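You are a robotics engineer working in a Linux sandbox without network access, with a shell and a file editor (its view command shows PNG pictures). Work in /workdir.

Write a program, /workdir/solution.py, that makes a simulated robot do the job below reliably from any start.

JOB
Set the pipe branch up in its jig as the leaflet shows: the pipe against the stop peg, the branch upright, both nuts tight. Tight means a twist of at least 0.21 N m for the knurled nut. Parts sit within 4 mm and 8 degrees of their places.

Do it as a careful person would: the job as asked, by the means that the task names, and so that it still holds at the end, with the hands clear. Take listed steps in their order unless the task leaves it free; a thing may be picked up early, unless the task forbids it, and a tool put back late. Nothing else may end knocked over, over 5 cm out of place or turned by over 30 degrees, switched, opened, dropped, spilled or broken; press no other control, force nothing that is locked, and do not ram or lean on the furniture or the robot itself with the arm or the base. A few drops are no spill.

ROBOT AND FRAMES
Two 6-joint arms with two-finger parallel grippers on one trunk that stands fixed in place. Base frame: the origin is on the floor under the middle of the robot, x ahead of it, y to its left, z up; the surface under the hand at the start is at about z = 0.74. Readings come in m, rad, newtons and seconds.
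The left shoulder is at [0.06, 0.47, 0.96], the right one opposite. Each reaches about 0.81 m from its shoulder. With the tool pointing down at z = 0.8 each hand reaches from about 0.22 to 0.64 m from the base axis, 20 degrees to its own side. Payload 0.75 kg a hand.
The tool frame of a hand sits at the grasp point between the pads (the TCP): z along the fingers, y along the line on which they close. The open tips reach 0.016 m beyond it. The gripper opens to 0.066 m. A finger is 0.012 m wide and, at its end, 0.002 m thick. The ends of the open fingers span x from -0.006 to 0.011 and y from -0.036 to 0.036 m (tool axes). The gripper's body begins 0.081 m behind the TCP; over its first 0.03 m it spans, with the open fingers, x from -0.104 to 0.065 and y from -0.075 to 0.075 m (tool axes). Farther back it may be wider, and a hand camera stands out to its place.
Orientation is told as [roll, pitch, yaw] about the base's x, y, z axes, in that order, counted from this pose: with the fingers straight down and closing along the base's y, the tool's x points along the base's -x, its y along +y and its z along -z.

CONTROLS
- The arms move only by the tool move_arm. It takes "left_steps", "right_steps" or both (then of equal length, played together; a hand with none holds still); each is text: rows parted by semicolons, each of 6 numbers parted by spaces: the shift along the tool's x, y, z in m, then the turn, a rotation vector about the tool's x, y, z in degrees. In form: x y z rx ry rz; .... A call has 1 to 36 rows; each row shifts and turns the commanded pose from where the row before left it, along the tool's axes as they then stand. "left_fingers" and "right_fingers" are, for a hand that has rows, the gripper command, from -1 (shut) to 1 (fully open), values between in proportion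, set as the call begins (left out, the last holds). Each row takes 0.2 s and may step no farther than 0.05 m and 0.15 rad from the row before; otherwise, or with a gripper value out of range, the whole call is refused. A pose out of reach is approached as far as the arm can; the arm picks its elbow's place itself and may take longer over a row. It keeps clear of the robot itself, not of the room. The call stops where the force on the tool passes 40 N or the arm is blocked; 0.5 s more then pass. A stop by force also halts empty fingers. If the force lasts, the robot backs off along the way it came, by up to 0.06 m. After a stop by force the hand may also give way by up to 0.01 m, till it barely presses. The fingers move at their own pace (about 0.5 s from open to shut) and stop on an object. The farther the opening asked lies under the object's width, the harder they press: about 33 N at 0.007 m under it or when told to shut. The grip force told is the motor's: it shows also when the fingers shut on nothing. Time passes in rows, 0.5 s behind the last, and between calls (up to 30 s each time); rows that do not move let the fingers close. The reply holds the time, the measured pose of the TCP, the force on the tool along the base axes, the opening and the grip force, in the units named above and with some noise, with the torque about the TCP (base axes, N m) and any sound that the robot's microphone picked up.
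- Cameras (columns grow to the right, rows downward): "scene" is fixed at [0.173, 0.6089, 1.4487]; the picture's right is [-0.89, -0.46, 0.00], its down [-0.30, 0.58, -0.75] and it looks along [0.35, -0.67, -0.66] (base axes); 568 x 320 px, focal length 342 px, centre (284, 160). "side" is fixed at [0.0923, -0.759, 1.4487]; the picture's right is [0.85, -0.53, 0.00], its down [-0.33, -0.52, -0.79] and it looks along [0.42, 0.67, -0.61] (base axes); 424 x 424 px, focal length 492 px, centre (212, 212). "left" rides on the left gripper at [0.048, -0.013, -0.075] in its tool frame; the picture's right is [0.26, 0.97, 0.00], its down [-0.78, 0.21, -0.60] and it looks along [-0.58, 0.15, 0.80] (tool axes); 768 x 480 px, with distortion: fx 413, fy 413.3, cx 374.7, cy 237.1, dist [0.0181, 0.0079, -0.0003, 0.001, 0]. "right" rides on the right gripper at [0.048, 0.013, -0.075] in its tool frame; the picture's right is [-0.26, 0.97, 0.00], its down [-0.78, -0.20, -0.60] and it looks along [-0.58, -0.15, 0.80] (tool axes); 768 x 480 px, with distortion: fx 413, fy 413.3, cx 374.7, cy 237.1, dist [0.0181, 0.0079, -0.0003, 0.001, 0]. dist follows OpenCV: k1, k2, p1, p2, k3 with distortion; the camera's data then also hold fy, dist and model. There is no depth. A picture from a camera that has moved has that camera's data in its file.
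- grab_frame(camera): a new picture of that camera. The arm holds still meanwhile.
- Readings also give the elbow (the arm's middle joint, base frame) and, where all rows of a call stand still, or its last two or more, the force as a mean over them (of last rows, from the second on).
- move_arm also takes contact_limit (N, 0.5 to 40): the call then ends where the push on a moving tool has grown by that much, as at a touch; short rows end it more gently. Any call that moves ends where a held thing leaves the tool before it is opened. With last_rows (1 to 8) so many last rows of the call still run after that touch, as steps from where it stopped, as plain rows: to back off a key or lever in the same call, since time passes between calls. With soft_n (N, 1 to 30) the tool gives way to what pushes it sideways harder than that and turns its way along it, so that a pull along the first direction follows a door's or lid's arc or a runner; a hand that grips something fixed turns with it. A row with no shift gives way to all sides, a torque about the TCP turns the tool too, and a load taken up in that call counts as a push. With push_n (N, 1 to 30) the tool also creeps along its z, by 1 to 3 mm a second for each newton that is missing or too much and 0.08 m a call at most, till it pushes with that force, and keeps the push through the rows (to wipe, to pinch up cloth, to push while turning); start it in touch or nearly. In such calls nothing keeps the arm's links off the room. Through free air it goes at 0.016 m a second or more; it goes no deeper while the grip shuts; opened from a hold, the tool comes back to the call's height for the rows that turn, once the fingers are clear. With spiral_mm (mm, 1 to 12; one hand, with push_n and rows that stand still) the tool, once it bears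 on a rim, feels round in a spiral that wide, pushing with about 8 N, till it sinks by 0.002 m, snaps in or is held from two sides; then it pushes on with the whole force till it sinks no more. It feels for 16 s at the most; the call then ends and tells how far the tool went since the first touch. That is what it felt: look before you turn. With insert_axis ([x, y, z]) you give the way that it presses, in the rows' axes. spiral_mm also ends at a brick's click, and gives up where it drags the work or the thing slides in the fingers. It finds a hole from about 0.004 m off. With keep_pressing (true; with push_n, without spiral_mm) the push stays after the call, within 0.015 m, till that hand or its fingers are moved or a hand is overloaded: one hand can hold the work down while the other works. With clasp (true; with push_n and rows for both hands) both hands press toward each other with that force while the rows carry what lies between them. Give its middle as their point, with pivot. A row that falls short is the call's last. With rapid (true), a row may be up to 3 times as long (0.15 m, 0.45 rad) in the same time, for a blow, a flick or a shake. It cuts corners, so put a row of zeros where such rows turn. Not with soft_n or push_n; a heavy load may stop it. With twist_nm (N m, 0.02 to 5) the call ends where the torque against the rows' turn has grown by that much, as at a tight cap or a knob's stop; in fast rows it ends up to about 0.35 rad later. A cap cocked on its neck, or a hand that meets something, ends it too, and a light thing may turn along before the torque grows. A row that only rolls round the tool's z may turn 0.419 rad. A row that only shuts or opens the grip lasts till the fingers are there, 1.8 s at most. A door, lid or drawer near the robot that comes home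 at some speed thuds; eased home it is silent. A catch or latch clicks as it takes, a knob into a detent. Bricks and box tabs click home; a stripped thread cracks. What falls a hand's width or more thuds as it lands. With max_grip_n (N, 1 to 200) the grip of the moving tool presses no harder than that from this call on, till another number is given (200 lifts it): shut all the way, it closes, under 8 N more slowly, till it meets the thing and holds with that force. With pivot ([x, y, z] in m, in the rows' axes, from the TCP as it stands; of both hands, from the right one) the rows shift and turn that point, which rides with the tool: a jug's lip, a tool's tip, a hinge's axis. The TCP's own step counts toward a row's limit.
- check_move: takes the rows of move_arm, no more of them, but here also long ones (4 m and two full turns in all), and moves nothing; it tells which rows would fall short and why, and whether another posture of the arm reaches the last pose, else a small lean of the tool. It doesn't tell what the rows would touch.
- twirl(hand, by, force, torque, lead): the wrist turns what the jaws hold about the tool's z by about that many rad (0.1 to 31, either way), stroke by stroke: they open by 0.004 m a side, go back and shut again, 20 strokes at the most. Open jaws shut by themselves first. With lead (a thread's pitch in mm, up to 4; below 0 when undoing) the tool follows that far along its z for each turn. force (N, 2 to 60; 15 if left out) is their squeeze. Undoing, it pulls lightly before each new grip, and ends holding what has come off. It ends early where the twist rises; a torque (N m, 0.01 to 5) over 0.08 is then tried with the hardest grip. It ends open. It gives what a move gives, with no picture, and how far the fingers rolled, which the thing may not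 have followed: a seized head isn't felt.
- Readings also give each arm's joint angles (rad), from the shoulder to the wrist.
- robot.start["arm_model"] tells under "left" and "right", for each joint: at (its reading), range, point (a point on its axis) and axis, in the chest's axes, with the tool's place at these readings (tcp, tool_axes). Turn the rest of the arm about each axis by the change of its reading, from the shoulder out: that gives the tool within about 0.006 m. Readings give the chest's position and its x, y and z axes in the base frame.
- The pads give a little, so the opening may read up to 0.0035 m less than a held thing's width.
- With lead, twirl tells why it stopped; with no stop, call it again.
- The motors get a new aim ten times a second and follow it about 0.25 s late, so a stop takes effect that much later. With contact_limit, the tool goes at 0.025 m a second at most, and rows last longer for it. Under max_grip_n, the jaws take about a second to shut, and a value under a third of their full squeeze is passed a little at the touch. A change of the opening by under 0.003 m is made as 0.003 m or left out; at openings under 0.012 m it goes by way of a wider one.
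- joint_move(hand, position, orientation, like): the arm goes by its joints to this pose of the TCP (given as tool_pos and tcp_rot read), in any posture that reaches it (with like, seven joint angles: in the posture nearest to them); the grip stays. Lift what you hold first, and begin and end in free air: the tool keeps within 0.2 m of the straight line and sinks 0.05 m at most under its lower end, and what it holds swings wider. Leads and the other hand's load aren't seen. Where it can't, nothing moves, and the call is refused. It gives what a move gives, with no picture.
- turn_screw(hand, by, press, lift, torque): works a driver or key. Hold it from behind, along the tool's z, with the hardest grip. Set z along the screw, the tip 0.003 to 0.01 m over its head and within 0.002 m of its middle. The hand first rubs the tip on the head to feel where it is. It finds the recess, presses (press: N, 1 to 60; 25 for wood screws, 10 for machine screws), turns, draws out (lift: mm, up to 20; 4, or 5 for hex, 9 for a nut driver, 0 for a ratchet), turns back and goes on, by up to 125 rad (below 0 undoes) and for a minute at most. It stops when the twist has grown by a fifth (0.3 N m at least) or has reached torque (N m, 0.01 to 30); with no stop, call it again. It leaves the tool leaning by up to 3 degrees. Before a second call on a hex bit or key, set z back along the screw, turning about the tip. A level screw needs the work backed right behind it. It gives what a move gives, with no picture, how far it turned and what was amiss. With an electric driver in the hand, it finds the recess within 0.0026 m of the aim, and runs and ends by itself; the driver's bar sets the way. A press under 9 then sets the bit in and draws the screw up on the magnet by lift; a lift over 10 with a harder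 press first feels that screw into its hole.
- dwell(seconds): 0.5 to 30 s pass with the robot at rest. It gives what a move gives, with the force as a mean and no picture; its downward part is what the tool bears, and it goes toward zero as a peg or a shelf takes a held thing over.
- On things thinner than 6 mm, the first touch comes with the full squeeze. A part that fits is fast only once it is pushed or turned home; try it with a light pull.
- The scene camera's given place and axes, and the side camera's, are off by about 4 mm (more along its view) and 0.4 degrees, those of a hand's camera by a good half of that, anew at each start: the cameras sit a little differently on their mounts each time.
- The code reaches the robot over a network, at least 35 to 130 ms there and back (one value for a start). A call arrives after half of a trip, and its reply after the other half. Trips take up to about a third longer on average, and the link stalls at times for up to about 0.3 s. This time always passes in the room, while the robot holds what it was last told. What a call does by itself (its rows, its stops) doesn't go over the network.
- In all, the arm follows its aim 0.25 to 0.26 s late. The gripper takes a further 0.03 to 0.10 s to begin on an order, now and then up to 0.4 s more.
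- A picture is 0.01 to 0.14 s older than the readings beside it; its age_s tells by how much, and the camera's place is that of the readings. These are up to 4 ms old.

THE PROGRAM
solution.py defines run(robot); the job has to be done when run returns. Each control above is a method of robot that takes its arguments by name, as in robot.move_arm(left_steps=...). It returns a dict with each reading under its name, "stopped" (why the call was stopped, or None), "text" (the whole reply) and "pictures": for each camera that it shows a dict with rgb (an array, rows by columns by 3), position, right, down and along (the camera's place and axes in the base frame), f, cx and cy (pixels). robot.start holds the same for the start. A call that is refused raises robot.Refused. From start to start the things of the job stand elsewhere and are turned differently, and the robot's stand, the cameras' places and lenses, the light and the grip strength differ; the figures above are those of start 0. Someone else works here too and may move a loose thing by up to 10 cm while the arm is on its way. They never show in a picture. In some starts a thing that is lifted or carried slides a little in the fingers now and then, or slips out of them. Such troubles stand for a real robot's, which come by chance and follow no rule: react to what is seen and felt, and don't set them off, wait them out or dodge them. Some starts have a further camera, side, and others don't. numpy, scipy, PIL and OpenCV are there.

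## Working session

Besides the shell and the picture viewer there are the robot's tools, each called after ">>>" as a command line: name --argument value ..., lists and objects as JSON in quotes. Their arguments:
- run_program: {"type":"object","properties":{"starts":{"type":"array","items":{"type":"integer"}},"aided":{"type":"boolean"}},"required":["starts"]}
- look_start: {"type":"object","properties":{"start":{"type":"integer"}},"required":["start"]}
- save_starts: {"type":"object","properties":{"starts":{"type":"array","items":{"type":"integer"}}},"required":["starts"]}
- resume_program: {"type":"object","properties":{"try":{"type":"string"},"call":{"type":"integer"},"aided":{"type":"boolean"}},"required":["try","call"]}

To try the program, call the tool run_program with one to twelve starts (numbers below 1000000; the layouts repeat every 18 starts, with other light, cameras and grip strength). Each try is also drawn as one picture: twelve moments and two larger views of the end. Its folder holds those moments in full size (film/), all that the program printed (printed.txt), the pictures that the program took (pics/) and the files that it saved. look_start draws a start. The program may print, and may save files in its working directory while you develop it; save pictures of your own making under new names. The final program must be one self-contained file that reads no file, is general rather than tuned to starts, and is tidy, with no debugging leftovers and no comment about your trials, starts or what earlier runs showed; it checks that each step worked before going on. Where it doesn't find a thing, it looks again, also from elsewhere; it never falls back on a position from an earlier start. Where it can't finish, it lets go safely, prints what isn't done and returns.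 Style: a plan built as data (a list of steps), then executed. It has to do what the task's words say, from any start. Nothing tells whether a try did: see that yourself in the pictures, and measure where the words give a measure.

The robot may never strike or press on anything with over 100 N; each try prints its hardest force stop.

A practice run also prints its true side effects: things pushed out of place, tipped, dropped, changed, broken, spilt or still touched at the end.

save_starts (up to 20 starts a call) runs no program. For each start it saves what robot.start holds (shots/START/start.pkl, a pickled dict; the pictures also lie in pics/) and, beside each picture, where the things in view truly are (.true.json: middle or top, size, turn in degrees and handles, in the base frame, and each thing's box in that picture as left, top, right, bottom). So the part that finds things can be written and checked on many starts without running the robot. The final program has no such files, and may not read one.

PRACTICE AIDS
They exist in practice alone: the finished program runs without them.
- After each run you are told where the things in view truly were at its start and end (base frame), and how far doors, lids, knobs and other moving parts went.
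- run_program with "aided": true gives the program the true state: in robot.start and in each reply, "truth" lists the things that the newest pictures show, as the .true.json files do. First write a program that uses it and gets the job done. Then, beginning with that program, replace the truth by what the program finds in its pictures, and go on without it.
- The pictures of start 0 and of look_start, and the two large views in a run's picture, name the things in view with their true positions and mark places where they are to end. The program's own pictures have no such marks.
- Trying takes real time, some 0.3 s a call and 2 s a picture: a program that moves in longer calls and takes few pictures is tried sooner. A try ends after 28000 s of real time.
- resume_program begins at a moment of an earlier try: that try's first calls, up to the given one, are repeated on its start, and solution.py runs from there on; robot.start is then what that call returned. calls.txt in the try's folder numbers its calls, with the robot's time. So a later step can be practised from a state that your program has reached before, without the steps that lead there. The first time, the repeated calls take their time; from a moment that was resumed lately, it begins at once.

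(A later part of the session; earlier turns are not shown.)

```bash
cd /workdir; cat src/80_work* src/90_run*
```

```text
# ---------------------------------------------------------------- handling parts

PITCH = 1.25 * MM
TIGHT = 0.21        # the twist in N m that a tight nut withstands
TWISTS = (0.26, 0.26, 0.32, 0.32)       # what it is tried with, beyond the arm's own friction, each under a fresh grip


@dataclass
class Step:
    """One part of the leaflet: its place on the jig, and how it goes there."""
    name: str
    kind: Kind
    place: np.ndarray
    entry: float = 0        # from how far above its landing it is guided, in mm
    on: str = None          # the loose part that guides it
    proud: float = 0        # how far above its place it lands, in mm
    aside: tuple = (0, 0, 0)        # from where it is brought up against a stop before it is lowered, in mm
    play: float = 3.2       # how far from its place it may be seen to sit, in mm
    finish: str = None      # what is done with it once it has landed, before the hand lets go
    sweeps: tuple = (0,)    # see Halt; the longest first


class Fitter(Bench):
    """Takes parts from the table to their places."""

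    def __init__(self, robot, plan):
        super().__init__(robot)
        self.steps = {step.name: step for step in plan}
        self.parts = {step.name: Part(step.kind, step.place, self.belief) for step in plan}

    def seat(self, step):
        """A step's place, moved with the mouth of the part that guides it."""
        if not step.on or self.parts[step.on] not in self.fitted:
            return step.place
        mouth = step.place[:3, 3] + step.entry * MM * UP
        moved = carry(self.parts[step.on].at @ inverse(self.steps[step.on].place), mouth * UP)
        return shift(*(moved - mouth) * [1, 1, 0]) @ step.place

    # planning

    def resting_places(self, step, around):
        """Halts at which a part can be put down to take it by another grip or with the other hand."""
        kind, ground = step.kind, around.plus(self.jig)
        if kind is PIPE:
            clear_of_stop = at_mm(*2 * np.array(step.aside)) @ step.place
            return [Halt(clear_of_stop @ roll, self.jig, around, 0.03) for roll in ROLLS[1:]]
        spots = table_grid(FRONT + self.base.value[:2, 3], 0.02).reshape(-1, 2)
        free = cv2.distanceTransform((ground.heights < 4 * MM).astype(np.uint8), cv2.DIST_L2, 5) * CELL
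        room = np.minimum(free[Ground.cells(spots)], 0.09)
        middle = carry(self.base.value, (0.36, 0, 0))[:2]
        halts = []
        for wanted in (middle, middle + (-0.04, -0.12), middle + (-0.04, 0.12)):
            spot = spots[(np.linalg.norm(spots - wanted, axis=1) - 3 * room).argmin()]
            for number, rest in enumerate(kind.rests):
                centred = shift(*-carry(rest, kind.shape.middle)[:2]) @ rest
                turned = 1 if kind.round and lean(rest) % np.pi < 0.1 else 12
                for at in shift(*spot) @ turns(turned) @ centred:
                    if ground.depth(carry(at, kind.shape.skin), 15 * MM) < 2 * MM:
                        halts.append(Halt(at, self.jig, around, cost=0.5 + 2 * (number > 0)))
        return halts

    def surroundings(self, part, views):
        near = Ground.of_views(views, self.bodies() + [part.body], top=0.06)
        sunk = min(carry(part.at, part.kind.shape.skin)[:, 2].min(), 0)
        return Halt(shift(z=-sunk) @ part.at, self.jig, self.clutter.without(part.body).plus(near))

    def choose(self, part, step, start, shunned, direct=True):
        """The next transfer on a part's way to its place."""
        rise, seen = (step.entry + step.proud) * MM + 0.03, self.clutter.without(part.body)
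        ends = [Halt(self.seat(step), self.jig, seen, rise, sweep, rank) for rank, sweep in enumerate(step.sweeps)]
        if self.threaded(part, step):
            return first_transfer(self.arms, part.kind, ends[-1], ends)
        transfer = first_transfer(self.arms, part.kind, start, ends, (), shunned, direct)
        if transfer is None or transfer.cost > TRANSFER + 1:
            between = self.resting_places(step, start.seen)
            transfer = first_transfer(self.arms, part.kind, start, ends, between, shunned, direct)
        return transfer

    def hemmed_in(self, step):
        """Whether a step's part stands where the parts that go in before it would bar the way to it."""
        before = takewhile(lambda other: other is not step, self.steps.values())
        built = self.jig.plus(Ground.of_bodies([(other.kind.shape, other.place) for other in before]))
        for lead in self.leads(step.kind, self.overview, self.work_area, step.kind.rests[:1])[:1]:
            seen = self.clutter.without((step.kind.shape, lead))
            now, later = (min(Halt(lead, jig, seen).grip_costs(arm, step.kind).min() for arm in self.arms)
                          for jig in (self.jig, built))
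            return later > now + 3
        return False

    # picking up

    def glance(self, arm, part):
        """Looks once more at a part that the hand is nearing."""
        self.belief.fade(part.guess, 1, lying_doubt(part.kind, part.at, 0.2))
        if not self.look(arm, part)[0].good:
            raise Trouble(f"the {part.kind.name} is no longer where it was")

    def swivel(self, part, start):
        """Pushes one end of a long part that no grip suits, so that it points more at the nearer shoulder."""
        arm = min(self.arms, key=lambda a: np.linalg.norm(a.outwards(part.at[:3, 3])))
        cost, hand, way = best_push(arm, part.kind, start)
        if part.kind not in (STRAP, VEE) or abs(start.at[2, 2]) < 0.9 or np.isinf(cost):
            raise Trouble(f"no hand can take the {part.kind.name} to its place")
        self.travel(arm, shift(z=0.035) @ hand @ shift(z=-0.02), 0.03)
        self.glance(arm, part)
        hand = shift(*(part.at - start.at)[:2, 3]) @ hand
        arm.set_fingers(0)
        arm.hover(hand, 8 * MM)
        arm.creep(hand, TIP[:3, 3], 1.5 * MM)
        arm.glide(way @ hand, pace=0.003)
        arm.glide(shift(z=0.01) @ arm.hand @ shift(z=-0.04))
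        self.clutter = self.clutter.without(part.body)

    def pick(self, part, transfer):
        arm, grip = transfer.arm, transfer.grip
        self.travel(arm, part.at @ grip @ shift(z=-STAND_OFF), opening_for(transfer.width))
        self.glance(arm, part)
        arm.glide(part.at @ grip @ shift(z=-0.03))
        self.glance(arm, part)
        hand = part.at @ grip
        arm.hover(hand, 6 * MM)
        arm.creep(hand, PINCH[:3, 3], 1.1 * MM)
        slip = step_of(inverse(arm.hand @ PINCH) @ hand @ PINCH) * [1, 0, 1, 0, 1, 0]
        arm.width = transfer.width
        arm.set_fingers(0)
        if not arm.gripping:
            raise Trouble(f"the fingers did not close on the {part.kind.name}")
        self.clutter = self.clutter.without(part.body)
        held = PINCH @ nudge(slip) @ inverse(grip @ PINCH)
        unsure = doubt([1.2, 0.4, 1.2], [1.5, 2.5, 1.5], inverse(held) @ PINCH)
        self.belief.reset(part.guess, held, unsure)
        part.holder, arm.load = arm, part
        arm.lift(transfer.start.rise)
        self.check_load(arm)

    def sees_load(self, arm, *others):
        """Learns anew how the part sits in the fingers, where it may have slid, and where other parts are."""
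        part = arm.load
        pinch = inverse(part.guess.value) @ PINCH
        for millimetres, degrees in (*SLIDES, SLIDES[-1]):
            self.belief.fade(part.guess, 1, doubt(millimetres, degrees, pinch))
            if self.look(arm, *others, part)[-1].plain:
                return True
        return False

    def check_load(self, arm, *others):
        if not (arm.gripping and self.sees_load(arm, *others)):
            raise Trouble(f"the {arm.load.kind.name} is not to be seen in the fingers")

    # putting down

    def engaged(self, arm, goal, entry):
        """The pose of the hand at which its load has just begun to engage on its way to a goal."""
        return shift(z=entry - MM) @ goal @ inverse(arm.load.guess.value)

    def bring(self, arm, goal, entry, base=(), aside=np.zeros(3)):
        """Brings the load to just above where it begins to engage; goal() is the pose at which it is to end."""
        above = shift(*aside + 0.03 * UP) @ self.engaged(arm, goal(), entry)
        if np.hypot(*(above @ PINCH - arm.hand @ PINCH)[:2, 3]) < 0.02 and arm.load.kind is PIPE:
            arm.glide(above, pace=0.008)
        else:
            self.travel(arm, above)
        self.check_load(arm, *base)
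        if self.jig.depth(carry(goal() @ inverse(arm.load.guess.value), HAND_POINTS), 0) > 0:
            raise Trouble(f"the {arm.load.kind.name} has swung too far in the fingers")
        arm.hover(self.engaged(arm, goal(), entry), 12 * MM, aside)
        self.check_load(arm, *base)
        arm.creep(self.engaged(arm, goal(), entry), arm.load.guess.value[:3, 3], (0.6 if entry else 1.0) * MM, 3.5 * MM)

    def sink(self, arm, goal, entry, firmly=False):
        """Lowers the load till it bears; where it hangs above its goal, stirs it to find the way in."""
        shifts, stirs = 3 * firmly, [2, 3, 4, 5][:2 + 2 * firmly]
        for _ in range(60):
            foot, height = arm.load.guess.value[:3, 3], (arm.load.at - goal)[2, 3]
            aside, _, turns = arm.miss(self.engaged(arm, goal, entry), foot)
            guided, bearing = height < entry - 2.5 * MM, arm.force[2] > LIGHT
            askew = entry and lean(inverse(goal) @ arm.load.at) > 8 * DEG
            if not arm.gripping or askew or height < -6 * MM or (bearing and height < 2 * MM):
                return
            if guided and arm.force[2] < (FIRM if firmly else 1.5 * LIGHT):
                arm.push(foot, -np.clip(height, 2 * MM, 4 * MM) * UP, ALL_JOINTS)
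            elif not guided and not bearing:
                arm.lower(2 * MM, 0.7 * turns * (aside > 0.7 * MM))
            elif not guided and shifts and aside > 0.5 * MM:
                shifts -= 1
                arm.inch(turns)
            elif stirs and (guided or firmly):
                arm.stir(foot, stirs.pop(0) * MM)
            else:
                return
            if arm.force[2] > LIGHT and (arm.load.at - goal)[2, 3] > 2 * MM:
                self.sees_load(arm)

    def ease(self, arm):
        """Takes the push off what the hand bears on."""
        if arm.lag[2] < 2 * MM:
            arm.inch(arm.dip(arm.lag[2] - 4 * MM))

    def unload(self, arm):
        part = arm.load
        if part:
            self.belief.reset(part.guess, part.at, doubt(1.2, 2))
            part.holder = arm.load = None

    def let_go(self, arm):
        """Opens the fingers as far as there is room, and backs off."""
        self.ease(arm)
        self.unload(arm)
        ground, opening = self.jig.plus(self.clutter), opening_for(arm.width)
        wider = min(opening + 12 * MM, WIDEST)
        if ground.depth(carry(arm.hand, finger_points(wider)), 3 * MM) < -MM:
            opening = wider
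        arm.set_fingers(max(opening, min(arm.opening + 10 * MM, WIDEST)))
        arm.glide(arm.hand @ shift(z=-0.03), pace=0.006)
        arm.glide(shift(z=0.01) @ arm.hand @ shift(z=-0.03))

    def set_down(self, arm, goal):
        part = arm.load
        self.bring(arm, lambda: goal, 0)
        self.sink(arm, goal, 0)
        self.let_go(arm)
        if goal[2, 3] < PIPE_AXIS * MM / 2:
            self.clutter = self.clutter.plus(Ground.of_bodies([part.body]))

    def insert(self, part, step, transfer):
        arm, entry = transfer.arm, step.entry * MM
        twin = inverse(transfer.end.at) @ transfer.goal
        base = [self.parts[step.on]] if step.on else []

        def goal():
            sight = unit((arm.hand @ arm.mount.value)[:3, 2] * [1, 1, 0])
            return shift(*farther * MM * sight) @ at_mm(z=step.proud) @ self.seat(step) @ twin

        # A single camera errs most along its line of sight, so later tries aim a little to either side on it.
        for farther in (0, 0, 0.8, -0.8, 1.5, -1.5):
            for guide in base:
                self.belief.fade(guide.guess, 1, doubt([0.8, 0.8, 0.2], 1))
            self.bring(arm, goal, entry, base, np.array(step.aside) * MM)
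            with suppress(Trouble):
                self.sink(arm, goal(), entry, firmly=entry > 0 and not base)
            self.check_load(arm)
            height = (part.at - goal())[2, 3]
            if height < 6 * MM and (height < 0.4 * entry or not entry):
                break
            arm.lift(max(entry + 0.02 - height, 0.01), pace=0.004)
        else:
            raise Trouble(f"the {step.name} does not go into its place")
        if step.finish:
            getattr(self, step.finish)(part, step, transfer)
        self.let_go(arm)

    # finishing touches

    def plumb(self, part, step, transfer):
        """Slides the load that has landed, and with it the loose parts under it, into the line of its place."""
        self.ease(transfer.arm)
        for _ in range(9):
            aside = (step.place - part.at)[:3, 3] * [1, 1, 0]
            if np.linalg.norm(aside) < 0.9 * MM:
                return
            with suppress(Trouble):
                transfer.arm.push(part.guess.value[:3, 3], 0.7 * unit(aside) * min(np.linalg.norm(aside), 2 * MM))

    def screw(self, part, step, transfer):
        """Turns a nut down its stud, stroke by stroke, till fresh grips can no longer turn it."""
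        arm, axis = transfer.arm, step.place[:3, 3]
        stroke = -2 * np.pi * transfer.end.sweep / len(part.kind.twins)
        height, angle, stalls, running = part.at[2, 3] - axis[2], 0.0, 0, []
        self.ease(arm)
        self.unload(arm)
        for count in range(int(14 * MM / PITCH * 2 * np.pi / -stroke)):
            hand = shift(z=height) @ transfer.goal @ transfer.grip
            arm.check(arm.circle(hand, axis, angle, 0, opening_for(transfer.width)))
            if count % 4 == 0 or angle > 0.9 * stroke:
                self.belief.reset(part.guess, shift(z=height) @ step.place, doubt([0.3, 0.3, 1.5], [1, 1, 0]))
                if self.look(arm, part)[0].good:
                    height = max(part.at[2, 3] - axis[2], 0)
            if stalls == len(TWISTS):
                return
            arm.creep(hand, PINCH[:3, 3], 2.5 * MM)
            seated = height < 1.5 * MM
            stopped = arm.circle(shift(z=-1.5 * MM) @ hand, axis, 0, max(stroke, -0.6) if stalls else stroke, 0,
                                 0.005 if seated else 0.015, twist_nm=TWISTS[stalls])
            if not arm.gripping:
                break
            angle = heading(arm.hand @ inverse(hand))
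            height = max(height + PITCH * angle / (2 * np.pi), 0)
            running += [] if stopped else [arm.moment[2]]
            withstood = "torque" in stopped if stopped else running[-1] > np.median(running) + TIGHT
            stalls += seated and (withstood or TWISTS[stalls] > TWISTS[0])      # the fingers may slip at the last
        raise Trouble(f"the {step.name} does not screw down")

    def threaded(self, part, step):
        """Whether a nut has caught its thread."""
        off = (part.at - step.place)[:3, 3]
        return step.finish == "screw" and np.hypot(*off[:2]) < 3 * MM and abs(off[2]) < (step.proud + 3) * MM

    def screw_on(self, part, step, transfer):
        """Takes a fresh hold of a nut that is on its thread, and goes on screwing."""
        arm = transfer.arm
        hand = shift(z=(part.at - step.place)[2, 3]) @ transfer.goal @ transfer.grip
        self.travel(arm, hand @ shift(z=-STAND_OFF), opening_for(transfer.width))
        self.glance(arm, part)
        arm.width = transfer.width
        arm.glide(hand @ shift(z=-0.012), pace=0.008)
        self.screw(part, step, transfer)
        self.let_go(arm)

    # one step of the leaflet

    def in_place(self, part, step, share=1.0):
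        distance, angle = part.kind.misfit(part.at, step.place)
        return distance < share * step.play * MM and angle < share * 6.5 * DEG

    def seen_in_place(self, step, views=None):
        """Whether a step's part shows in its place, in these views or in close ones from two sides."""
        part = self.parts[step.name]
        self.belief.fade(part.guess, 1, doubt(1.5, 2))
        views = views or self.study(self.seat(step)[:3, 3], 0.2)
        return self.shown(part, views, 0.33) and self.in_place(part, step)

    def sits(self, part, step):
        """Looks whether a part that has just been let go is in its place."""
        return self.look(self.active, part)[0].good and self.in_place(part, step, 0.7) or self.seen_in_place(step)

    def secure_guide(self, step):
        """Looks afresh at the loose part that guides a step's part, and puts it back if it has left its place."""
        guide = self.steps.get(step.on)
        if guide and guide.on and not self.seen_in_place(guide):
            self.fitted.remove(self.parts[guide.name])
            self.chart()
            self.do(guide)

    def put_back(self, arm, origin, hand):
        """Takes the load back to where it lay when the hand, at that pose, picked it up."""
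        skin = arm.load.kind.shape.skin
        with suppress(Trouble):
            arm.lift(0.03, pace=0.006)
        swung = hand @ arm.load.guess.value
        swung = shift(z=carry(origin, skin)[:, 2].min() - carry(swung, skin)[:, 2].min()) @ swung
        for goal in (origin, origin, swung):
            with suppress(Trouble):
                if arm.holding and self.jig.depth(carry(arm.load.at, skin), 0) < MM:
                    self.set_down(arm, goal)

    def free_hand(self, origin, hand):
        """Frees the working hand after trouble; a load that cannot be put back is set down where it is."""
        arm = self.active
        with suppress(Trouble):
            arm.set_fingers(None)
        if arm.holding:
            self.put_back(arm, origin, hand)
            if not arm.load:
                return
        with suppress(Trouble):
            if arm.holding:
                self.sink(arm, shift(z=origin[2, 3] - arm.load.at[2, 3]) @ arm.load.at, 0)
        with suppress(Trouble):
            self.let_go(arm)

    def advance(self, part, step, shunned, early):
        """Takes a part one stage on its way; tells whether that was the last."""
        views = self.find(part)
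        if self.in_place(part, step) and step.finish != "screw":
            return True
        start = self.surroundings(part, views)
        transfer = self.choose(part, step, start, shunned, not early)
        if transfer is None:
            self.swivel(part, start)
            return False
        origin = part.at
        try:
            if self.threaded(part, step):
                self.screw_on(part, step, transfer)
            elif transfer.final:
                self.pick(part, transfer)
                self.insert(part, step, transfer)
            else:
                self.pick(part, transfer)
                self.set_down(transfer.arm, transfer.goal)
        except Trouble:
            shunned.append(origin @ transfer.grip)
            self.free_hand(origin, shunned[-1])
            raise
        return early or transfer.final

    def do(self, step, early=False):
        """Puts a step's part in its place, or, early, only where it can be had later."""
        part, shunned, trouble = self.parts[step.name], [], f"the {step.name} does not stay in its place"
        for _ in range(14):
            try:
                if not early:
                    self.secure_guide(step)
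                if not self.advance(part, step, shunned, early):
                    continue
                if early:
                    return
                if self.sits(part, step):
                    self.fitted.append(part)
                    return self.chart()
            except Trouble as error:
                trouble = error
        raise GiveUp(trouble)

    def review(self):
        """Looks the work over and names the steps not done; a part in its place vouches for the one it hides."""
        views = self.study(PIPE_AXIS * MM * UP, 0.33) if self.fitted else []
        done, borne_out = [], set()
        for step in reversed(self.steps.values()):
            if self.parts[step.name] in self.fitted and (step.name in borne_out or self.seen_in_place(step, views)
                                                         or self.seen_in_place(step)):
                done.append(step.name)
                borne_out.add(step.on)
        return [name for name in self.steps if name not in done]

    def withdraw(self):
        """Takes both hands clear of the work."""
        for arm in self.arms:
            for _ in range(3):
                with suppress(Trouble):
                    self.park(arm)
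                    break


# ---------------------------------------------------------------- the leaflet

STRAP_TOP = HEEL_TOP + 10.2
THREAD = 7.8        # how far above the strap a nut meets its thread
PIPE_Y = -1.1       # the middle of the pipe when its end bears on the peg
SADDLE_FOOT = PIPE_AXIS + PIPE_RADIUS - 8.1
BRANCH_FOOT = SADDLE_FOOT + 16.3


def strap(name, y):
    return Step(name, STRAP, at_mm(STUD_X - 2.5, y, HEEL_TOP + 0.4), STUD_TOP - HEEL_TOP)


def nut(name, y):
    return Step(name, NUT, at_mm(STUD_X, y, STRAP_TOP), STUD_TOP - STRAP_TOP - THREAD, proud=THREAD,
                finish="screw", sweeps=(5, 4, 3, 2))


PLAN = [
    Step("right vee block", VEE, at_mm(0, -DOWEL_Y, PLATE_TOP), 15),
    Step("left vee block", VEE, at_mm(0, DOWEL_Y, PLATE_TOP), 15),
    Step("stop peg", PEG, at_mm(0, PEG_Y, PLATE_TOP - 14), 14),
    Step("pipe", PIPE, at_mm(0, PIPE_Y, PIPE_AXIS) @ rot_z(90 * DEG), aside=(0, 5, 0), play=2, finish="plumb"),
    Step("saddle", SADDLE, at_mm(0, PIPE_Y, SADDLE_FOOT) @ rot_z(90 * DEG), 8.2, on="pipe"),
    strap("right strap", -STUD_Y),
    strap("left strap", STUD_Y),
    nut("right nut", -STUD_Y),
    nut("left nut", STUD_Y),
    Step("branch pipe", BRANCH, at_mm(0, PIPE_Y, BRANCH_FOOT), 13.6, on="saddle", finish="plumb"),
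    Step("flange", FLANGE, at_mm(0, PIPE_Y, BRANCH_FOOT + 48), 12, on="branch pipe", finish="plumb"),
]


def begin(fitter):
    """Finds the jig, and frees the parts that the work would hem in."""
    for arm in fitter.arms:
        arm.settle()
    fitter.withdraw()
    if not any(fitter.survey(aside * DEG) for aside in (0, 35, -35)):
        raise GiveUp("the jig is not in sight")
    for step in PLAN:
        if fitter.hemmed_in(step):
            with suppress(GiveUp):
                fitter.do(step, early=True)


def run(robot):
    fitter = Fitter(robot, PLAN)
    try:
        begin(fitter)
        for step in PLAN:
            fitter.do(step)
    except GiveUp as reason:
        print(f"Stopped: {reason}.")
    missing = fitter.review()
    fitter.withdraw()
    print(f"Not done: {', '.join(missing)}." if missing else "The pipe branch is set up in its jig.")
```

```bash
cd /workdir; cat dev/dbg.py; echo ------; cat dev/t31.py; echo ------; cat dev/t32.py; echo -----; cat dev/ed.py; cat dev/s.sh dev/l.sh; cat dev/rec.py
```

```text
# ---- development harness: logging, checkpoints, resume
import pickle, sys, time, types, traceback, os, io, builtins
np.set_printoptions(precision=1, suppress=True, linewidth=200)
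class D: limit = 1e9; n = 0; t = 0; log = None; marks = []; truth = []; depth = 0; fitter = None; t0 = time.time(); reply = None
def L(*a):
    if D.log is None: D.log = open('log.txt', 'w')
    builtins.print(f'{D.n:4d} {D.t:6.1f}', ' ' * D.depth, *a, file=D.log, flush=True)
def print(*a): L('PRINT', *a); builtins.print(*a)
class Rob:
    def __init__(s, r): s.r = r; s.start = r.start; s.Refused = r.Refused
    def __getattr__(s, name):
        f = getattr(s.r, name)
        def call(**k):
            D.n += 1
            if D.n > D.limit: raise RuntimeError('budget')
            out = f(**k); D.t = out.get('time', D.t); D.reply = out
            if name == 'grab_frame': D.truth = out.get('truth') or []; out['pictures'][k['camera']]['n'] = D.n
            if out.get('stopped'): L('STOPPED', out['stopped'])
            if 'sound' in out.get('text', ''): L('SOUND', [l for l in out['text'].splitlines() if 'sound' in l])
            return out
        return call
def P(a): return f'{a[:3,3]*1e3} h{heading(a)/DEG:.1f} l{lean(a)/DEG:.1f}'
def H(a): return f'{carry(a,PINCH[:3,3])*1e3} tilt{180-lean(a)/DEG:.0f} roll{np.arcsin(a[2,1])/DEG:.0f}'
def wrapm(cls, name, after=None, before=None):
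    f = getattr(cls, name)
    def g(self, *a, **k):
        if before:
            m = before(self, *a, **k)
            if m: L(m)
        D.depth += 1
        try: out = f(self, *a, **k)
        except Trouble as e: L(f'!! {name}: {e}'); raise
        finally: D.depth -= 1
        if after:
            m = after(self, out, *a, **k)
            if m: L(m)
        return out
    setattr(cls, name, g)
_vi = View.__init__
def vi(self, arm, data): _vi(self, arm, data); self.n = data.get('n')
View.__init__ = vi
def mark(view, shape, f, label, screens=()):
    back = inverse(view.camera)
    px = trace(view.picture, shape, f.at, [(o, back @ a) for o, a in screens]).pixels
    D.marks.append((view.n, view.arm.name, label, f.support, f.count, px.astype(np.float32), f.at, view.camera, view.opening, view.arm.mount.value))
    return f'[{view.n}] {label} {f.support:.2f}({f.count}) step {f.step[:3]*1e3} {f.step[3:]/DEG}'
wrapm(View, 'check_jig', lambda v, f, screens=(), tries=1: mark(v, JIG, f, 'jig', screens))
def cp(v, f, part, screens=(), tries=1):
    sd = np.sqrt(np.diag(v.arm.belief.cov[part.guess.index, part.guess.index]))
    return mark(v, part.kind.shape, f, part.kind.name, screens) + f' -> {P(part.at)} sd {sd[:3]*1e3} {sd[3:]/DEG}' + (T(part) if part.kind is NUT else '')
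wrapm(View, 'check_part', cp)
wrapm(View, 'check_mount', lambda v, f: None if f.good else f'mount {f.support:.2f}')
wrapm(View, 'discover_jig', lambda v, f, s: f'discover {f.support:.2f}')
def A(arm): return f'{H(arm.hand)} lag {arm.lag*1e3} F {arm.force} w {arm.opening*1e3:.1f}'
def I(v): return ' '.join('%.0f' % x for x in v * 1e3)
_inch = Arm.inch
def inch(a, turns):
    q = a.joints; _inch(a, turns); L(f'inch ({I(turns)})>({I(a.joints - q)}) {A(a)}')
Arm.inch = inch
wrapm(Arm, 'hover', lambda a, o, g, h, *r: f'hover {h*1e3:.0f} over {H(g)} -> {A(a)} miss {I(a.joints_for(g) - a.dip(h) - a.joints)}')
wrapm(Arm, 'circle', lambda a, o, hand, axis, f, l, fi, *r, **k: f'NUT circle {f/DEG:.0f}->{l/DEG:.0f} at {heading(a.hand @ inverse(hand))/DEG:.1f} Mz {a.moment[2]:.2f} {o} {A(a)}')
wrapm(Arm, 'stir', lambda a, o, k, r: f'stir {r*1e3:.1f} -> {A(a)}')
wrapm(Arm, 'glide', lambda a, o, *g, **k: f'glide to {H(g[0])} -> {A(a)}')
wrapm(Arm, 'set_fingers', lambda a, o, w: f'fingers {w} grip {D.reply[a.name+"_finger_force"]} -> {A(a)}')
wrapm(Arm, 'creep', lambda a, o, g, key, *r, **k: 'crept %.1f %.1f' % tuple(1e3 * x for x in a.miss(g, key)[:2]))
wrapm(Bench, 'go', lambda b, o, arm, g, *r: f'go {arm.name} {H(g)} -> {A(arm)} q {arm.joints/DEG}')
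wrapm(Bench, 'inspect', lambda b, o, part, lead: f'inspected {bool(o)} {P(part.at)} ' + T(part), lambda b, part, lead: f'inspect {part.kind.name} {P(lead)}')
wrapm(Bench, 'survey', lambda b, o, *r: f'surveyed base {P(inverse(b.base.value))} offs {[a.offsets.value/DEG for a in b.arms]}', lambda b, *r: 'survey')
wrapm(Fitter, 'choose', lambda b, o, *r: f'PLAN {o.arm.name} {"final" if o.final else "relay"}{o.end.sweep or ""} c{o.cost:.1f} w{o.width*1e3:.0f} {H(r[0].at@o.grip)} > {H(o.goal@o.grip)} goal {P(o.goal)}' if o else 'PLAN none')
for _n in ('pick', 'bring', 'let_go', 'set_down', 'insert', 'free_hand', 'plumb', 'screw', 'screw_on', 'swivel'):
    wrapm(Fitter, _n, None, lambda b, *r, _n=_n, **k: _n.upper())
wrapm(Fitter, 'sink', lambda b, o, arm, goal, *r, **k: f'SUNK {(arm.load.at-goal)[:3,3]*1e3} Fz {arm.force[2]}', lambda b, *r, **k: 'SINK')
wrapm(Fitter, 'sees_load', lambda b, o, arm, *r: f'load {o} {P(arm.load.at)} ' + T(arm.load))
wrapm(Fitter, 'sits', lambda b, o, part, step: f'SITS {o} {P(part.at)} ' + T(part))
wrapm(Fitter, 'seen_in_place', lambda b, o, step, *r: f'SEEN {step.name} {o} {P(b.parts[step.name].at)} ' + T(b.parts[step.name]))
wrapm(Fitter, 'review', lambda b, o: f'REVIEW {o} ' + ' '.join('%.1f/%.1f' % (p.kind.misfit(p.at, b.steps[n].place)[0]*1e3, p.kind.misfit(p.at, b.steps[n].place)[1]/DEG) for n, p in b.parts.items() if p in b.fitted))
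OX = {0:(0,0),1:(5,0),2:(5,5),3:(5,5),4:(5,10),5:(5,10),6:(5,5),7:(0,0),8:(5,5),9:(5,5),10:(5,5),11:(5,5),12:(0,5),13:(0,0),14:(0,0),15:(0,-5),16:(0,0),17:(0,10)}
def T(part):
    if not D.truth: return ''
    o = inverse(D.fitter.base.value)[:3, 3]
    origin = np.array([0.471 + 0.05 * round((o[0] - 0.471) / 0.05), -0.06 + 0.05 * round((o[1] + 0.06) / 0.05), 0.74])
    mid = carry(part.at, part.kind.shape.middle)
    t = min(D.truth, key=lambda t: np.linalg.norm(t['centre'] - origin - mid))
    return f"| truth {t['name']} {(t['centre']-origin)*1e3} err {(mid-t['centre']+origin)*1e3} yaw {t['yaw']} tilt {t['tilt']}"
KINDS = {k.name: k for k in (VEE, PEG, PIPE, SADDLE, STRAP, NUT, BRANCH, FLANGE)}
class Pk(pickle.Pickler):
    def persistent_id(s, o):
        if isinstance(o, Rob): return 'robot'
        if isinstance(o, Kind): return o.name
    def reducer_override(s, o):
        if isinstance(o, Picture):
            d = {k: v for k, v in o.__dict__.items() if k not in ('slopes', 'colours', 'rgb', 'open_view')}
            return repic, (d, cv2.imencode('.png', o.rgb)[1], cv2.imencode('.png', o.open_view)[1])
        return NotImplemented
def repic(d, rgb, ov):
    p = Picture(dict(rgb=cv2.imdecode(rgb, -1), f=1, cx=0, cy=0, right=[1,0,0], down=[0,1,0], along=[0,0,1], position=[0,0,0]))
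    p.__dict__.update(d); p.open_view = cv2.imdecode(ov, -1); return p
class Unpk(pickle.Unpickler):
    def persistent_load(s, k): return s.robot if k == 'robot' else KINDS[k]
    def find_class(s, m, n): return globals()[n] if n in globals() and not m.startswith(('numpy', 'builtins', 'scipy')) else super().find_class(m, n)
D.leads = []
_send = Arm.send
def send(self, path, fingers=None, **o):
    before = self.joints.copy(); out = _send(self, path, fingers, **o)
    D.leads.append((D.n, self.name, sys._getframe(2).f_code.co_name, before, np.array(path), self.joints.copy(), self.command, self.force, self.moment, self.load.kind.name if self.load else None))
    return out
Arm.send = send
wrapm(Arm, 'settle', lambda a, o: f'settle -> {A(a)}')
def checkpoint(fitter, k):
    pickle.dump(D.leads, open('leads.pkl', 'wb'))
    m = types.ModuleType(__name__); m.__dict__.update(globals()); sys.modules[__name__] = m
    with open(f'state{k}.pkl', 'wb') as f: Pk(f).dump((fitter, k, D.n))
    pickle.dump(D.marks, open('marks.pkl', 'wb'))
def restore(path, robot):
    u = Unpk(open(path, 'rb')); u.robot = robot; return u.load()
RESUME = None; BUDGET = 450; UPTO = 99; EXTRA = None
_do = Fitter.do
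class Enough(BaseException): pass
def do(self, step, early=False):
    k = [s.name for s in PLAN].index(step.name)
    D.fitter = self
    if k >= UPTO and not early: raise Enough
    if not early: checkpoint(self, k)
    D.limit = D.n + BUDGET
    L(f'===== STEP {k} {step.name} (real {time.time()-D.t0:.0f} s, cpu {time.process_time():.0f} s)')
    try: _do(self, step, early)
    finally: D.limit = D.n + 40
Fitter.do = do
_run = run
def run(robot):
    robot = Rob(robot)
    try:
        if RESUME:
            fitter, k, D.n = restore(RESUME, robot); D.fitter = fitter
            if EXTRA: EXTRA(fitter)
            else:
                fitter.steps = {s.name: s for s in PLAN}
                for step in PLAN[k:]: fitter.do(step)
                fitter.review(); fitter.withdraw()
        else: _run(robot)
        L('END')
    except Enough: L('ENOUGH'); checkpoint(D.fitter, UPTO)
    except Exception as e:
        L('CRASH', traceback.format_exc()); builtins.print('crash', repr(e))
    pickle.dump(D.marks, open('marks.pkl', 'wb')); pickle.dump(D.leads, open('leads.pkl', 'wb'))
    L(f'real {time.time()-D.t0:.0f} s, cpu {time.process_time():.0f} s')

DROP = ()
D.dropped = set()
_pick = Fitter.pick
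def pick(self, part, transfer):
    _pick(self, part, transfer)
    if part not in D.dropped and part.kind.name in DROP:
        D.dropped.add(part); arm = transfer.arm
        rng = np.random.default_rng(int(abs(arm.joints.sum()) * 1e5))
        harsh = rng.uniform() ** 1.5
        for _ in range(30):
            goal = shift(*-0.03 * harsh * unit(arm.outwards(arm.hand[:3, 3])) + 0.07 * harsh * UP) @ arm.hand @ turn(rng.normal(size=3) * (0.05 if part.kind is PIPE else 0.1 + 0.2 * harsh))
            if arm.room(goal) > 0.05: break
        else: goal = shift(z=0.03) @ arm.hand
        arm.glide(goal); arm.set_fingers(WIDEST); L('SOUND DROPPED at', P(part.at))
        raise Trouble('dropped on purpose')
Fitter.pick = pick
------
"""t31.py out runs… : colour features of inspections"""
from rec import *
out=[]
for d in [d for a in sys.argv[2:] for d in sorted(glob.glob(f'/workdir/runs/{a}*'))]:
    try: R=Run(d)
    except Exception as e: print(d,repr(e));continue
    for r in R.inspections():
        V=[R.view(n) for n in r['ns']];at=[v for v in V if v.n==r['last']][0].at;kind=KINDS[r['kind']]
        fitted=[(s.kind.shape,s.place) for s in PLAN[:r['k']]];body=(kind.shape,at)
        inside=some(carry(at,kind.shape.skin),400)[None];ring=carry(at,kind.shape.halo)[None]*[1,1,0]
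        a,b=Stain(V,kind.tint).counts(inside);r['inside']=a.sum()/(b.sum()+1)
        a,b=Stain(V,kind.tint,fitted+[body]).counts(ring);r['halo']=a.sum()/(b.sum()+1)
        a,b=Stain(V,'wood',[(JIG,np.eye(4))]+fitted+[body]).counts(ring);r['wood']=a.sum()/(b.sum()+1);r['seen']=b.mean()
        r['at']=at;out.append(r)
pickle.dump(out,open(f'/tmp/t31_{sys.argv[1]}.pkl','wb'));print(len(out))
------
import pickle,numpy as np
np.set_printoptions(precision=2,suppress=True,linewidth=200)
R=pickle.load(open('/tmp/t31_a.pkl','rb'))+pickle.load(open('/tmp/t31_b.pkl','rb'))
F=lambda r:'%-11s %s %4d ok=%d real=%d sup %.2f in %.2f halo %.2f wood %.2f seen %.1f'%(r['kind'],r['run'],r['call'],r['ok'],r['real'],r['support'],r['inside'],r['halo'],r['wood'],r['seen'])+' at %s'%(r['at'][:3,3]*1e3).round()
for k in sorted({r['kind'] for r in R}):
    T=[r for r in R if r['kind']==k and r['real']]
    print(k,len(T),'in',np.percentile([r['inside'] for r in T],[0,5,50]),'halo',np.percentile([r['halo'] for r in T],[50,95,100]),'wood',np.percentile([r['wood'] for r in T],[0,5,50]))
print('--- real, odd')
for r in R:
    if r['real'] and (r['wood']<0.75 or r['halo']>0.15 or r['inside']<0.5 or r['support']<0.36): print(F(r))
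print('--- false')
for r in R:
    if not r['real'] and r['support']>0.27: print(F(r))
-----
def sub(path, a, b, count=1):
    path='/workdir/'+path;s=open(path).read(); assert a in s, (path, a); open(path,'w').write(s.replace(a,b,count))
def cut(path, start, end, new):
    path='/workdir/'+path;s=open(path).read(); i=s.index(start); j=s.index(end,i) if end else len(s); open(path,'w').write(s[:i]+new+s[j:])
#!/bin/bash
# s.sh RUNGLOB [first step] : key lines of logs
for d in /workdir/runs/$1*; do echo "#### $(basename $d)"; sed -n "/STEP ${2:-}/,\$p" $d/log.txt | grep -E 'STEP|PLAN|!!|SUNK|SITS|SEEN .* False|CRASH|SOUND|inspected False|PRINT|Error|END|ENOUGH|survey$|REVIEW|SCREW_ON' | sed -E 's/ +/ /g; s/\[ /[/g; s/^ ?([0-9]+) [0-9.]+ /\1 /; s/ goal .*//; s/ \(real.*//; s/===== //; s/\| truth [a-z ]*/T/; s/ err \[[^]]*\]//; s/; the commanded.*//' | awk '{if($2=="!!"){if($1==p)next;p=$1} print}' | cut -c1-130; tail -1 $d/log.txt; done
#!/bin/bash
# l.sh RUN from to [width]
awk -v a=$2 -v b=$3 '$1>=a && $1<=b' /workdir/runs/$1*/log.txt | sed -E 's/ +/ /g; s/\[ /[/g; s/ \]/]/g; s/^ ?([0-9]+) [0-9.]+ /\1 /; s/ sd \[[^]]*\] \[[^]]*\]//' | grep -v 'jig 0.00(0)' | cut -c1-${4:-150}
"""recorded pictures as light views"""
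import sys,glob,pickle,json,re,time,types,os
exec(''.join(open(f).read() for f in sorted(glob.glob('/workdir/src/*.py'))))
np.set_printoptions(precision=2,suppress=True,linewidth=200)
KINDS={k.name:k for k in (VEE,PEG,PIPE,SADDLE,STRAP,NUT,BRANCH,FLANGE)}
class Run:
    def __init__(s,d):
        s.d=d;s.M=pickle.load(open(d+'/marks.pkl','rb'))
        G=[int(l.split()[0]) for l in open(d+'/calls.txt') if 'grab_frame' in l]
        F=sorted([f for f in glob.glob(d+'/pics/*.png') if '/000_' not in f],key=lambda f:int(f.split('/')[-1].split('_')[0]))
        s.FILE=dict(zip(G[::-1],F[::-1]));s.last={m[0]:m for m in s.M};s.arms={}
        for a in ('left','right'):
            ns=sorted({m[0] for m in s.M if m[1]==a and m[2]=='jig'})[:7]
            s.arms[a]=types.SimpleNamespace(name=a);s.arms[a].wood=wood_colour([s.view(n) for n in ns])
    def view(s,n):
        _,arm,label,sup,cnt,px,at,cam,opening,mount=s.last[n]
        data=json.load(open(s.FILE[n][:-4]+'.json'));data['rgb']=cv2.imread(s.FILE[n])[...,::-1].copy()
        p=Picture(data);p.cover(finger_hulls(opening),inverse(mount))
        return types.SimpleNamespace(picture=p,camera=cam,arm=s.arms[arm],n=n,at=cam@at)
    def inspections(s):
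        cur=None;k=0
        for l in open(s.d+'/log.txt'):
            m=re.search(r'STEP (\d+)',l)
            if m: k=int(m[1]) if int(l.split()[0])>40 else 0
            m=re.search(r'inspect ([a-z ]+) \[',l)
            if m: cur=m[1];fits={}
            m=re.search(r'\[(\d+)\] ([a-z ]+) (\d\.\d+)\((\d+)\)',l)
            if m and cur and m[2]==cur: fits[int(m[1])]=(float(m[3]),int(m[4]));ln=int(m[1])
            m=re.search(r'inspected (True|False).*truth ([a-z ]+) \[.*err \[([^]]*)\]',l)
            if m and fits:
                f=np.array([v for v in fits.values() if v[1]>=20])
                if len(f):
                    err=np.linalg.norm([float(x) for x in m[3].split()])
                    yield dict(kind=cur,ok=m[1]=='True',real=err<4 and cur.split()[-1] in m[2],support=np.average(f[:,0],weights=f[:,1]),ns=list(fits),last=ln,k=k,run=s.d.split('/')[-1],call=int(l.split()[0]))
                cur=None
```

```bash
cd /workdir; dev/l.sh 037_start46 820 866 220
```

```text
820 glide to [-167.4 -32.5 33.4] tilt52 roll-0 -> [-167.1 -33. 33.5] tilt52 roll-0 lag [3.8 5.1 5.3] F [-2.5 -3.1 2.8] w 43.7
821 [821] jig 0.72(125) step [0.4 0.1 -0.4] [0. -0. -0.]
821 [821] nut 0.49(218) step [-0.1 0.2 0.8] [-0.2 0. -0.] -> [-166.3 3.9 15.2] h-1.8 l89.8| truth knurled nut [-167. -4. 15.] err [0.4 -0.2 0.2] yaw -1.0 tilt 90
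822 hover 6 over [-166.7 -9.1 15.2] tilt52 roll-0 -> [-164.3 -7.9 21.7] tilt53 roll-1 lag [3.5 5.7 5.7] F [-2.5 -2.1 2.4] w 43.7 miss 1 2 1 5 2 0
823 inch (1 10 0 2 1 3)>(2 12 -3 14 -2 -9) [-164.6 -7.9 16.7] tilt53 roll-0 lag [2.3 4.1 5.] F [-2.4 -3.5 1.9] w 43.7
824 inch (-2 2 0 -20 4 20)>(2 1 0 -16 0 16) [-167.1 -8.1 15.3] tilt52 roll-0 lag [1.8 3.9 5.3] F [-1.8 -2.6 1.8] w 43.7
825 inch (-3 0 0 -8 2 5)>(0 0 -2 -21 0 21) [-168.5 -8.5 14.6] tilt52 roll0 lag [3.6 3.6 5.9] F [-3. -2.9 2.6] w 43.7
826 inch (-3 0 0 2 0 -3)>(-2 2 0 -2 0 1) [-168.1 -9.5 13.4] tilt52 roll0 lag [4.4 3.4 6.1] F [-2.3 -2.3 1.4] w 43.7
826 crept 0.8 -1.9
827 fingers 0 grip 33.4 -> [-166.6 -9.4 14.1] tilt52 roll0 lag [2.8 3.3 5.9] F [-0.4 -1.6 1.1] w 28.3
828 glide to [-166.6 -9.4 54.1] tilt52 roll0 -> [-164. -10.2 53.4] tilt52 roll-0 lag [4. 5. 24.4] F [2.8 3.2 -3.5] w 28.3
829 [829] jig 0.70(151) step [0.1 0.3 -0.4] [0. 0. -0.]
829 [829] nut 0.59(230) step [-0.1 -0.7 0.2] [-0.4 -0.4 0.1] -> [-164.6 1.7 54.1] h-1.6 l89.3| truth knurled nut [-165. -4. 54.] err [0.1 -2.3 0.2] yaw -1.0 tilt 90
829 load True [-164.6 1.7 54.1] h-1.6 l89.3 | truth knurled nut [-165. -4. 54.] err [0.1 -2.3 0.2] yaw -1.0 tilt 90
829 INSERT
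829 BRING
830 go right [36.7 -58.8 149.3] tilt38 roll0 -> [36.5 -59.7 148.] tilt38 roll0 lag [4.5 1.6 10.9] F [-5.5 -4.3 -1.1] w 28.3 q [35.4 38.7 72.2 22.3 35. 137.9]
831 [831] jig 0.59(331) step [2.2 -0.8 0.4] [-0.2 -0.2 -0.2]
831 [831] nut 0.63(229) step [0.1 -0.3 -0.7] [-0.2 -0.2 -0.] -> [36.2 -61.7 133.8] h150.1 l0.3| truth knurled nut [35. -62. 140.] err [1.3 0.3 1.9] yaw 166.0 tilt 1
831 load True [36.2 -61.7 133.8] h150.1 l0.3 | truth knurled nut [35. -62. 140.] err [1.3 0.3 1.9] yaw 166.0 tilt 1
832 hover 12 over [36.6 -59.1 119.7] tilt38 roll0 -> [39.7 -58. 133.] tilt39 roll1 lag [-0.6 2.4 4.1] F [1.4 1.6 1.] w 28.3 miss -0 -0 4 7 3 -7
833 [833] jig 0.60(347) step [1. -0.2 0.1] [-0.1 -0.1 -0.1]
833 [833] nut 0.64(227) step [0.1 -0.2 -0.5] [-0.5 -0.1 -0.] -> [40.2 -59.9 118.6] h149.8 l1.6| truth knurled nut [39. -60. 125.] err [1. -0.1 1.6] yaw 166.0 tilt 2
833 load True [40.2 -59.9 118.6] h149.8 l1.6 | truth knurled nut [39. -60. 125.] err [1. -0.1 1.6] yaw 166.0 tilt 2
834 inch (3 9 0 -4 6 6)>(5 10 10 11 0 -10) [35. -57.9 123.2] tilt38 roll1 lag [0.2 2.6 6.2] F [-2.2 -0.6 0.5] w 28.3
835 inch (-1 0 0 -5 -5 6)>(0 0 0 0 -3 3) [35.7 -57.8 123.5] tilt38 roll1 lag [0.8 1.4 6.8] F [1.2 0. 1.2] w 28.3
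836 inch (-3 0 0 5 -1 -7)>(0 1 0 -12 3 9) [35.7 -59.2 122.1] tilt38 roll1 lag [2.6 1.8 8.] F [-0.9 -1.1 3.] w 28.3
837 inch (-1 0 0 4 -4 -5)>(0 0 0 0 0 0) [35.7 -59.2 122.1] tilt38 roll1 lag [3.3 1.9 8.7] F [-5.1 -3.7 0.] w 28.3
838 inch (-1 0 0 4 -4 -5)>(0 0 -1 19 -10 -19) [37.2 -56.9 124.5] tilt38 roll1 lag [2.9 0.1 7.6] F [1.1 0.6 1.] w 28.3
839 inch (-3 0 0 0 8 -4)>(-2 0 1 -3 5 -4) [37.1 -58.5 123.5] tilt38 roll1 lag [2.9 -0.3 7.9] F [-0.8 -0.3 0.2] w 28.3
839 crept 0.5 3.2
839 SINK
840 inch (0 3 0 0 0 0)>(-1 0 0 0 0 0) [37.5 -59. 123.5] tilt38 roll1 lag [2.5 0.1 6.4] F [-1.6 -0.9 0.4] w 28.3
841 inch (0 3 0 0 0 0)>(0 2 0 1 -2 -1) [37.7 -59. 122.5] tilt38 roll1 lag [1.9 -0.2 4.6] F [1.4 0.9 1.7] w 28.3
842 inch (0 3 0 -2 3 1)>(0 0 0 2 0 0) [37.7 -58.8 122.6] tilt38 roll1 lag [1. -0.3 2.3] F [-2.5 -1.2 4.3] w 28.3
843 inch (0 3 0 -2 4 1)>(0 0 0 2 0 0) [37.6 -58.6 122.7] tilt38 roll1 lag [0.2 -0.6 -0.1] F [0.4 -0.6 6.4] w 28.3
844 [844] jig 0.58(329) step [1.5 -0.2 0.2] [-0.2 -0.1 -0.1]
844 [844] nut 0.65(229) step [0.1 0.1 -0.3] [0.3 -0.1 -0.] -> [38.1 -61.3 108.3] h150.0 l0.7| truth knurled nut [37. -62. 115.] err [1. 0.7 1.4] yaw 166.0 tilt 1
844 load True [38.1 -61.3 108.3] h150.0 l0.7 | truth knurled nut [37. -62. 115.] err [1. 0.7 1.4] yaw 166.0 tilt 1
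845 inch (4 0 0 -4 1 6)>(3 -1 1 -6 2 17) [37.2 -59.5 122.6] tilt38 roll0 lag [-1.2 1. -0.5] F [-2.6 -2. 5.2] w 28.3
846 inch (0 3 0 0 0 0)>(0 0 0 -4 0 2) [37.5 -59.9 122.4] tilt38 roll1 lag [-1.5 0.8 -2.5] F [-1.4 -1.1 5.7] w 28.3
847 [847] jig 0.58(340) step [0.8 -0.2 -0.] [-0.1 -0. -0.]
847 [847] nut 0.65(229) step [0.1 0. -0.2] [0.2 -0. -0.] -> [37.7 -61.7 108.1] h149.6 l0.2| truth knurled nut [37. -62. 115.] err [0.7 0.3 1.2] yaw 166.0 tilt 1
847 load True [37.7 -61.7 108.1] h149.6 l0.2 | truth knurled nut [37. -62. 115.] err [0.7 0.3 1.2] yaw 166.0 tilt 1
848 inch (4 0 0 -3 -2 5)>(3 -2 3 4 -2 -1) [36.9 -59.3 122.9] tilt38 roll1 lag [-2.8 2.6 -2.3] F [-1.2 -2.6 8.2] w 28.3
849 [849] jig 0.59(350) step [0.5 -0.1 0.] [-0.1 0. -0.]
849 [849] nut 0.65(229) step [0. 0. -0.2] [0.1 -0.1 -0.] -> [37.7 -61.7 108.] h149.6 l0.1| truth knurled nut [37. -62. 115.] err [0.6 0.3 1.1] yaw 166.0 tilt 1
849 load True [37.7 -61.7 108.] h149.6 l0.1 | truth knurled nut [37. -62. 115.] err [0.6 0.3 1.1] yaw 166.0 tilt 1
850 inch (4 0 0 -3 -2 5)>(3 -0 3 5 -4 -7) [37.1 -59.4 121.9] tilt38 roll1 lag [-4. 4. -2.4] F [0.6 -1.9 4.6] w 28.3
851 inch (0 3 0 0 0 0)>(4 9 0 0 -1 -1) [35.1 -57.9 116.3] tilt37 roll1 lag [-2.4 2.8 1.4] F [1.6 -0.1 2.8] w 28.3
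852 inch (-0 6 3 6 -8 -8)>(0 7 4 4 -11 -2) [35.6 -58.3 111.6] tilt37 roll1 lag [-3. 2.7 1.7] F [4.4 1.3 2.6] w 28.3
853 inch (-0 3 1 3 -4 -4)>(0 0 0 3 -2 -4) [35.9 -57.9 112.] tilt37 roll1 lag [-3.1 2.7 -0.2] F [2.4 -0.7 5.5] w 28.3
854 inch (-0 3 1 3 -4 -4)>(0 0 0 2 -1 -3) [36.1 -57.7 112.2] tilt38 roll1 lag [-3.2 2.7 -2.1] F [-0.4 -3.4 7.1] w 28.3
854 SUNK [-0.5 1.5 1.5] Fz 7.1
855 [855] jig 0.63(314) step [1.4 -0. 0.2] [-0.2 0. -0.1]
855 [855] nut 0.64(211) step [0.1 -0.5 -0.1] [-0.9 -0.3 0.] -> [36.4 -59.9 97.6] h149.8 l0.5| truth knurled nut [36. -60. 105.] err [0.3 -0. 0.7] yaw 166.0 tilt 0
855 load True [36.4 -59.9 97.6] h149.8 l0.5 | truth knurled nut [36. -60. 105.] err [0.3 -0. 0.7] yaw 166.0 tilt 0
855 SCREW
856 inch (-0 -10 -0 -0 -0 -0)>(3 -1 5 8 -3 -5) [34.9 -57.9 111.6] tilt38 roll1 lag [-2.3 3.3 4.] F [-0.6 -3.2 6.1] w 28.3
857 NUT circle 0->0 at 0.2 Mz -0.05 None [35.6 -59.6 110.4] tilt37 roll0 lag [4.8 1.5 9.5] F [-5.5 -3.5 0.4] w 44.2
858 [858] jig 0.64(334) step [0.6 -0.4 0.2] [-0.2 0. -0.]
858 [858] nut 0.61(222) step [0.1 0.2 -0.2] [0.7 0.2 0.] -> [36.2 -59.9 97.5] h0.0 l0.4| truth knurled nut [36. -60. 105.] err [0.3 0. 0.6] yaw 166.0 tilt 0
858 crept 1.4 -0.3
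859 STOPPED stopped in row 24 (right hand): the force on the tool passed its limit at 54 N (the readings are from after the stop); the commanded pose is now the measured one
860 settle -> [18.4 -69. 99.2] tilt33 roll5 lag [6.2 2.1 21.4] F [-5.8 -3.6 1.8] w 0.0
860 NUT circle 0->-75 at 150.5 Mz 0.02 stopped in row 24 (right hand): the force on the tool passed its limit at 54 N (the readings are from after the stop); the commanded pose is now the measured one [18.4 -69. 99.2] ti
860 !! screw: the right nut does not screw down
860 !! insert: the right nut does not screw down
860 FREE_HAND
861 fingers None grip 26.2 -> [18. -69. 99.] tilt33 roll5 lag [6.2 2.1 21.4] F [-3.2 -2.1 -0.4] w 0.0
861 LET_GO
862 fingers 0.055999999999999994 grip 0.2 -> [18.4 -69.6 99.] tilt33 roll5 lag [5.2 3. 20.7] F [-1.1 -0.1 -1.] w 56.0
863 glide to [6.2 -80.6 124.] tilt33 roll5 -> [5.3 -80.1 122.7] tilt33 roll5 lag [3.5 0.3 30.] F [5. 5. -1.5] w 56.0
864 glide to [-6.9 -91.1 157.8] tilt33 roll5 -> [-6.7 -91.3 157.4] tilt33 roll5 lag [1.9 -0.9 27.9] F [4.9 4.6 -1.5] w 56.0
864 inspect nut [36.2 -59.9 97.5] h0.0 l0.4
865 go right [-44.4 -60.7 248.3] tilt12 roll0 -> [-44.9 -61. 248.] tilt12 roll-0 lag [0.3 2. 8.1] F [-7. -8.9 -2.9] w 65.8 q [48.1 41.8 39.1 -10.9 87.7 37.]
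866 [866] jig 0.56(224) step [-0.7 0.3 -0.3] [-0.1 0. -0.]
```

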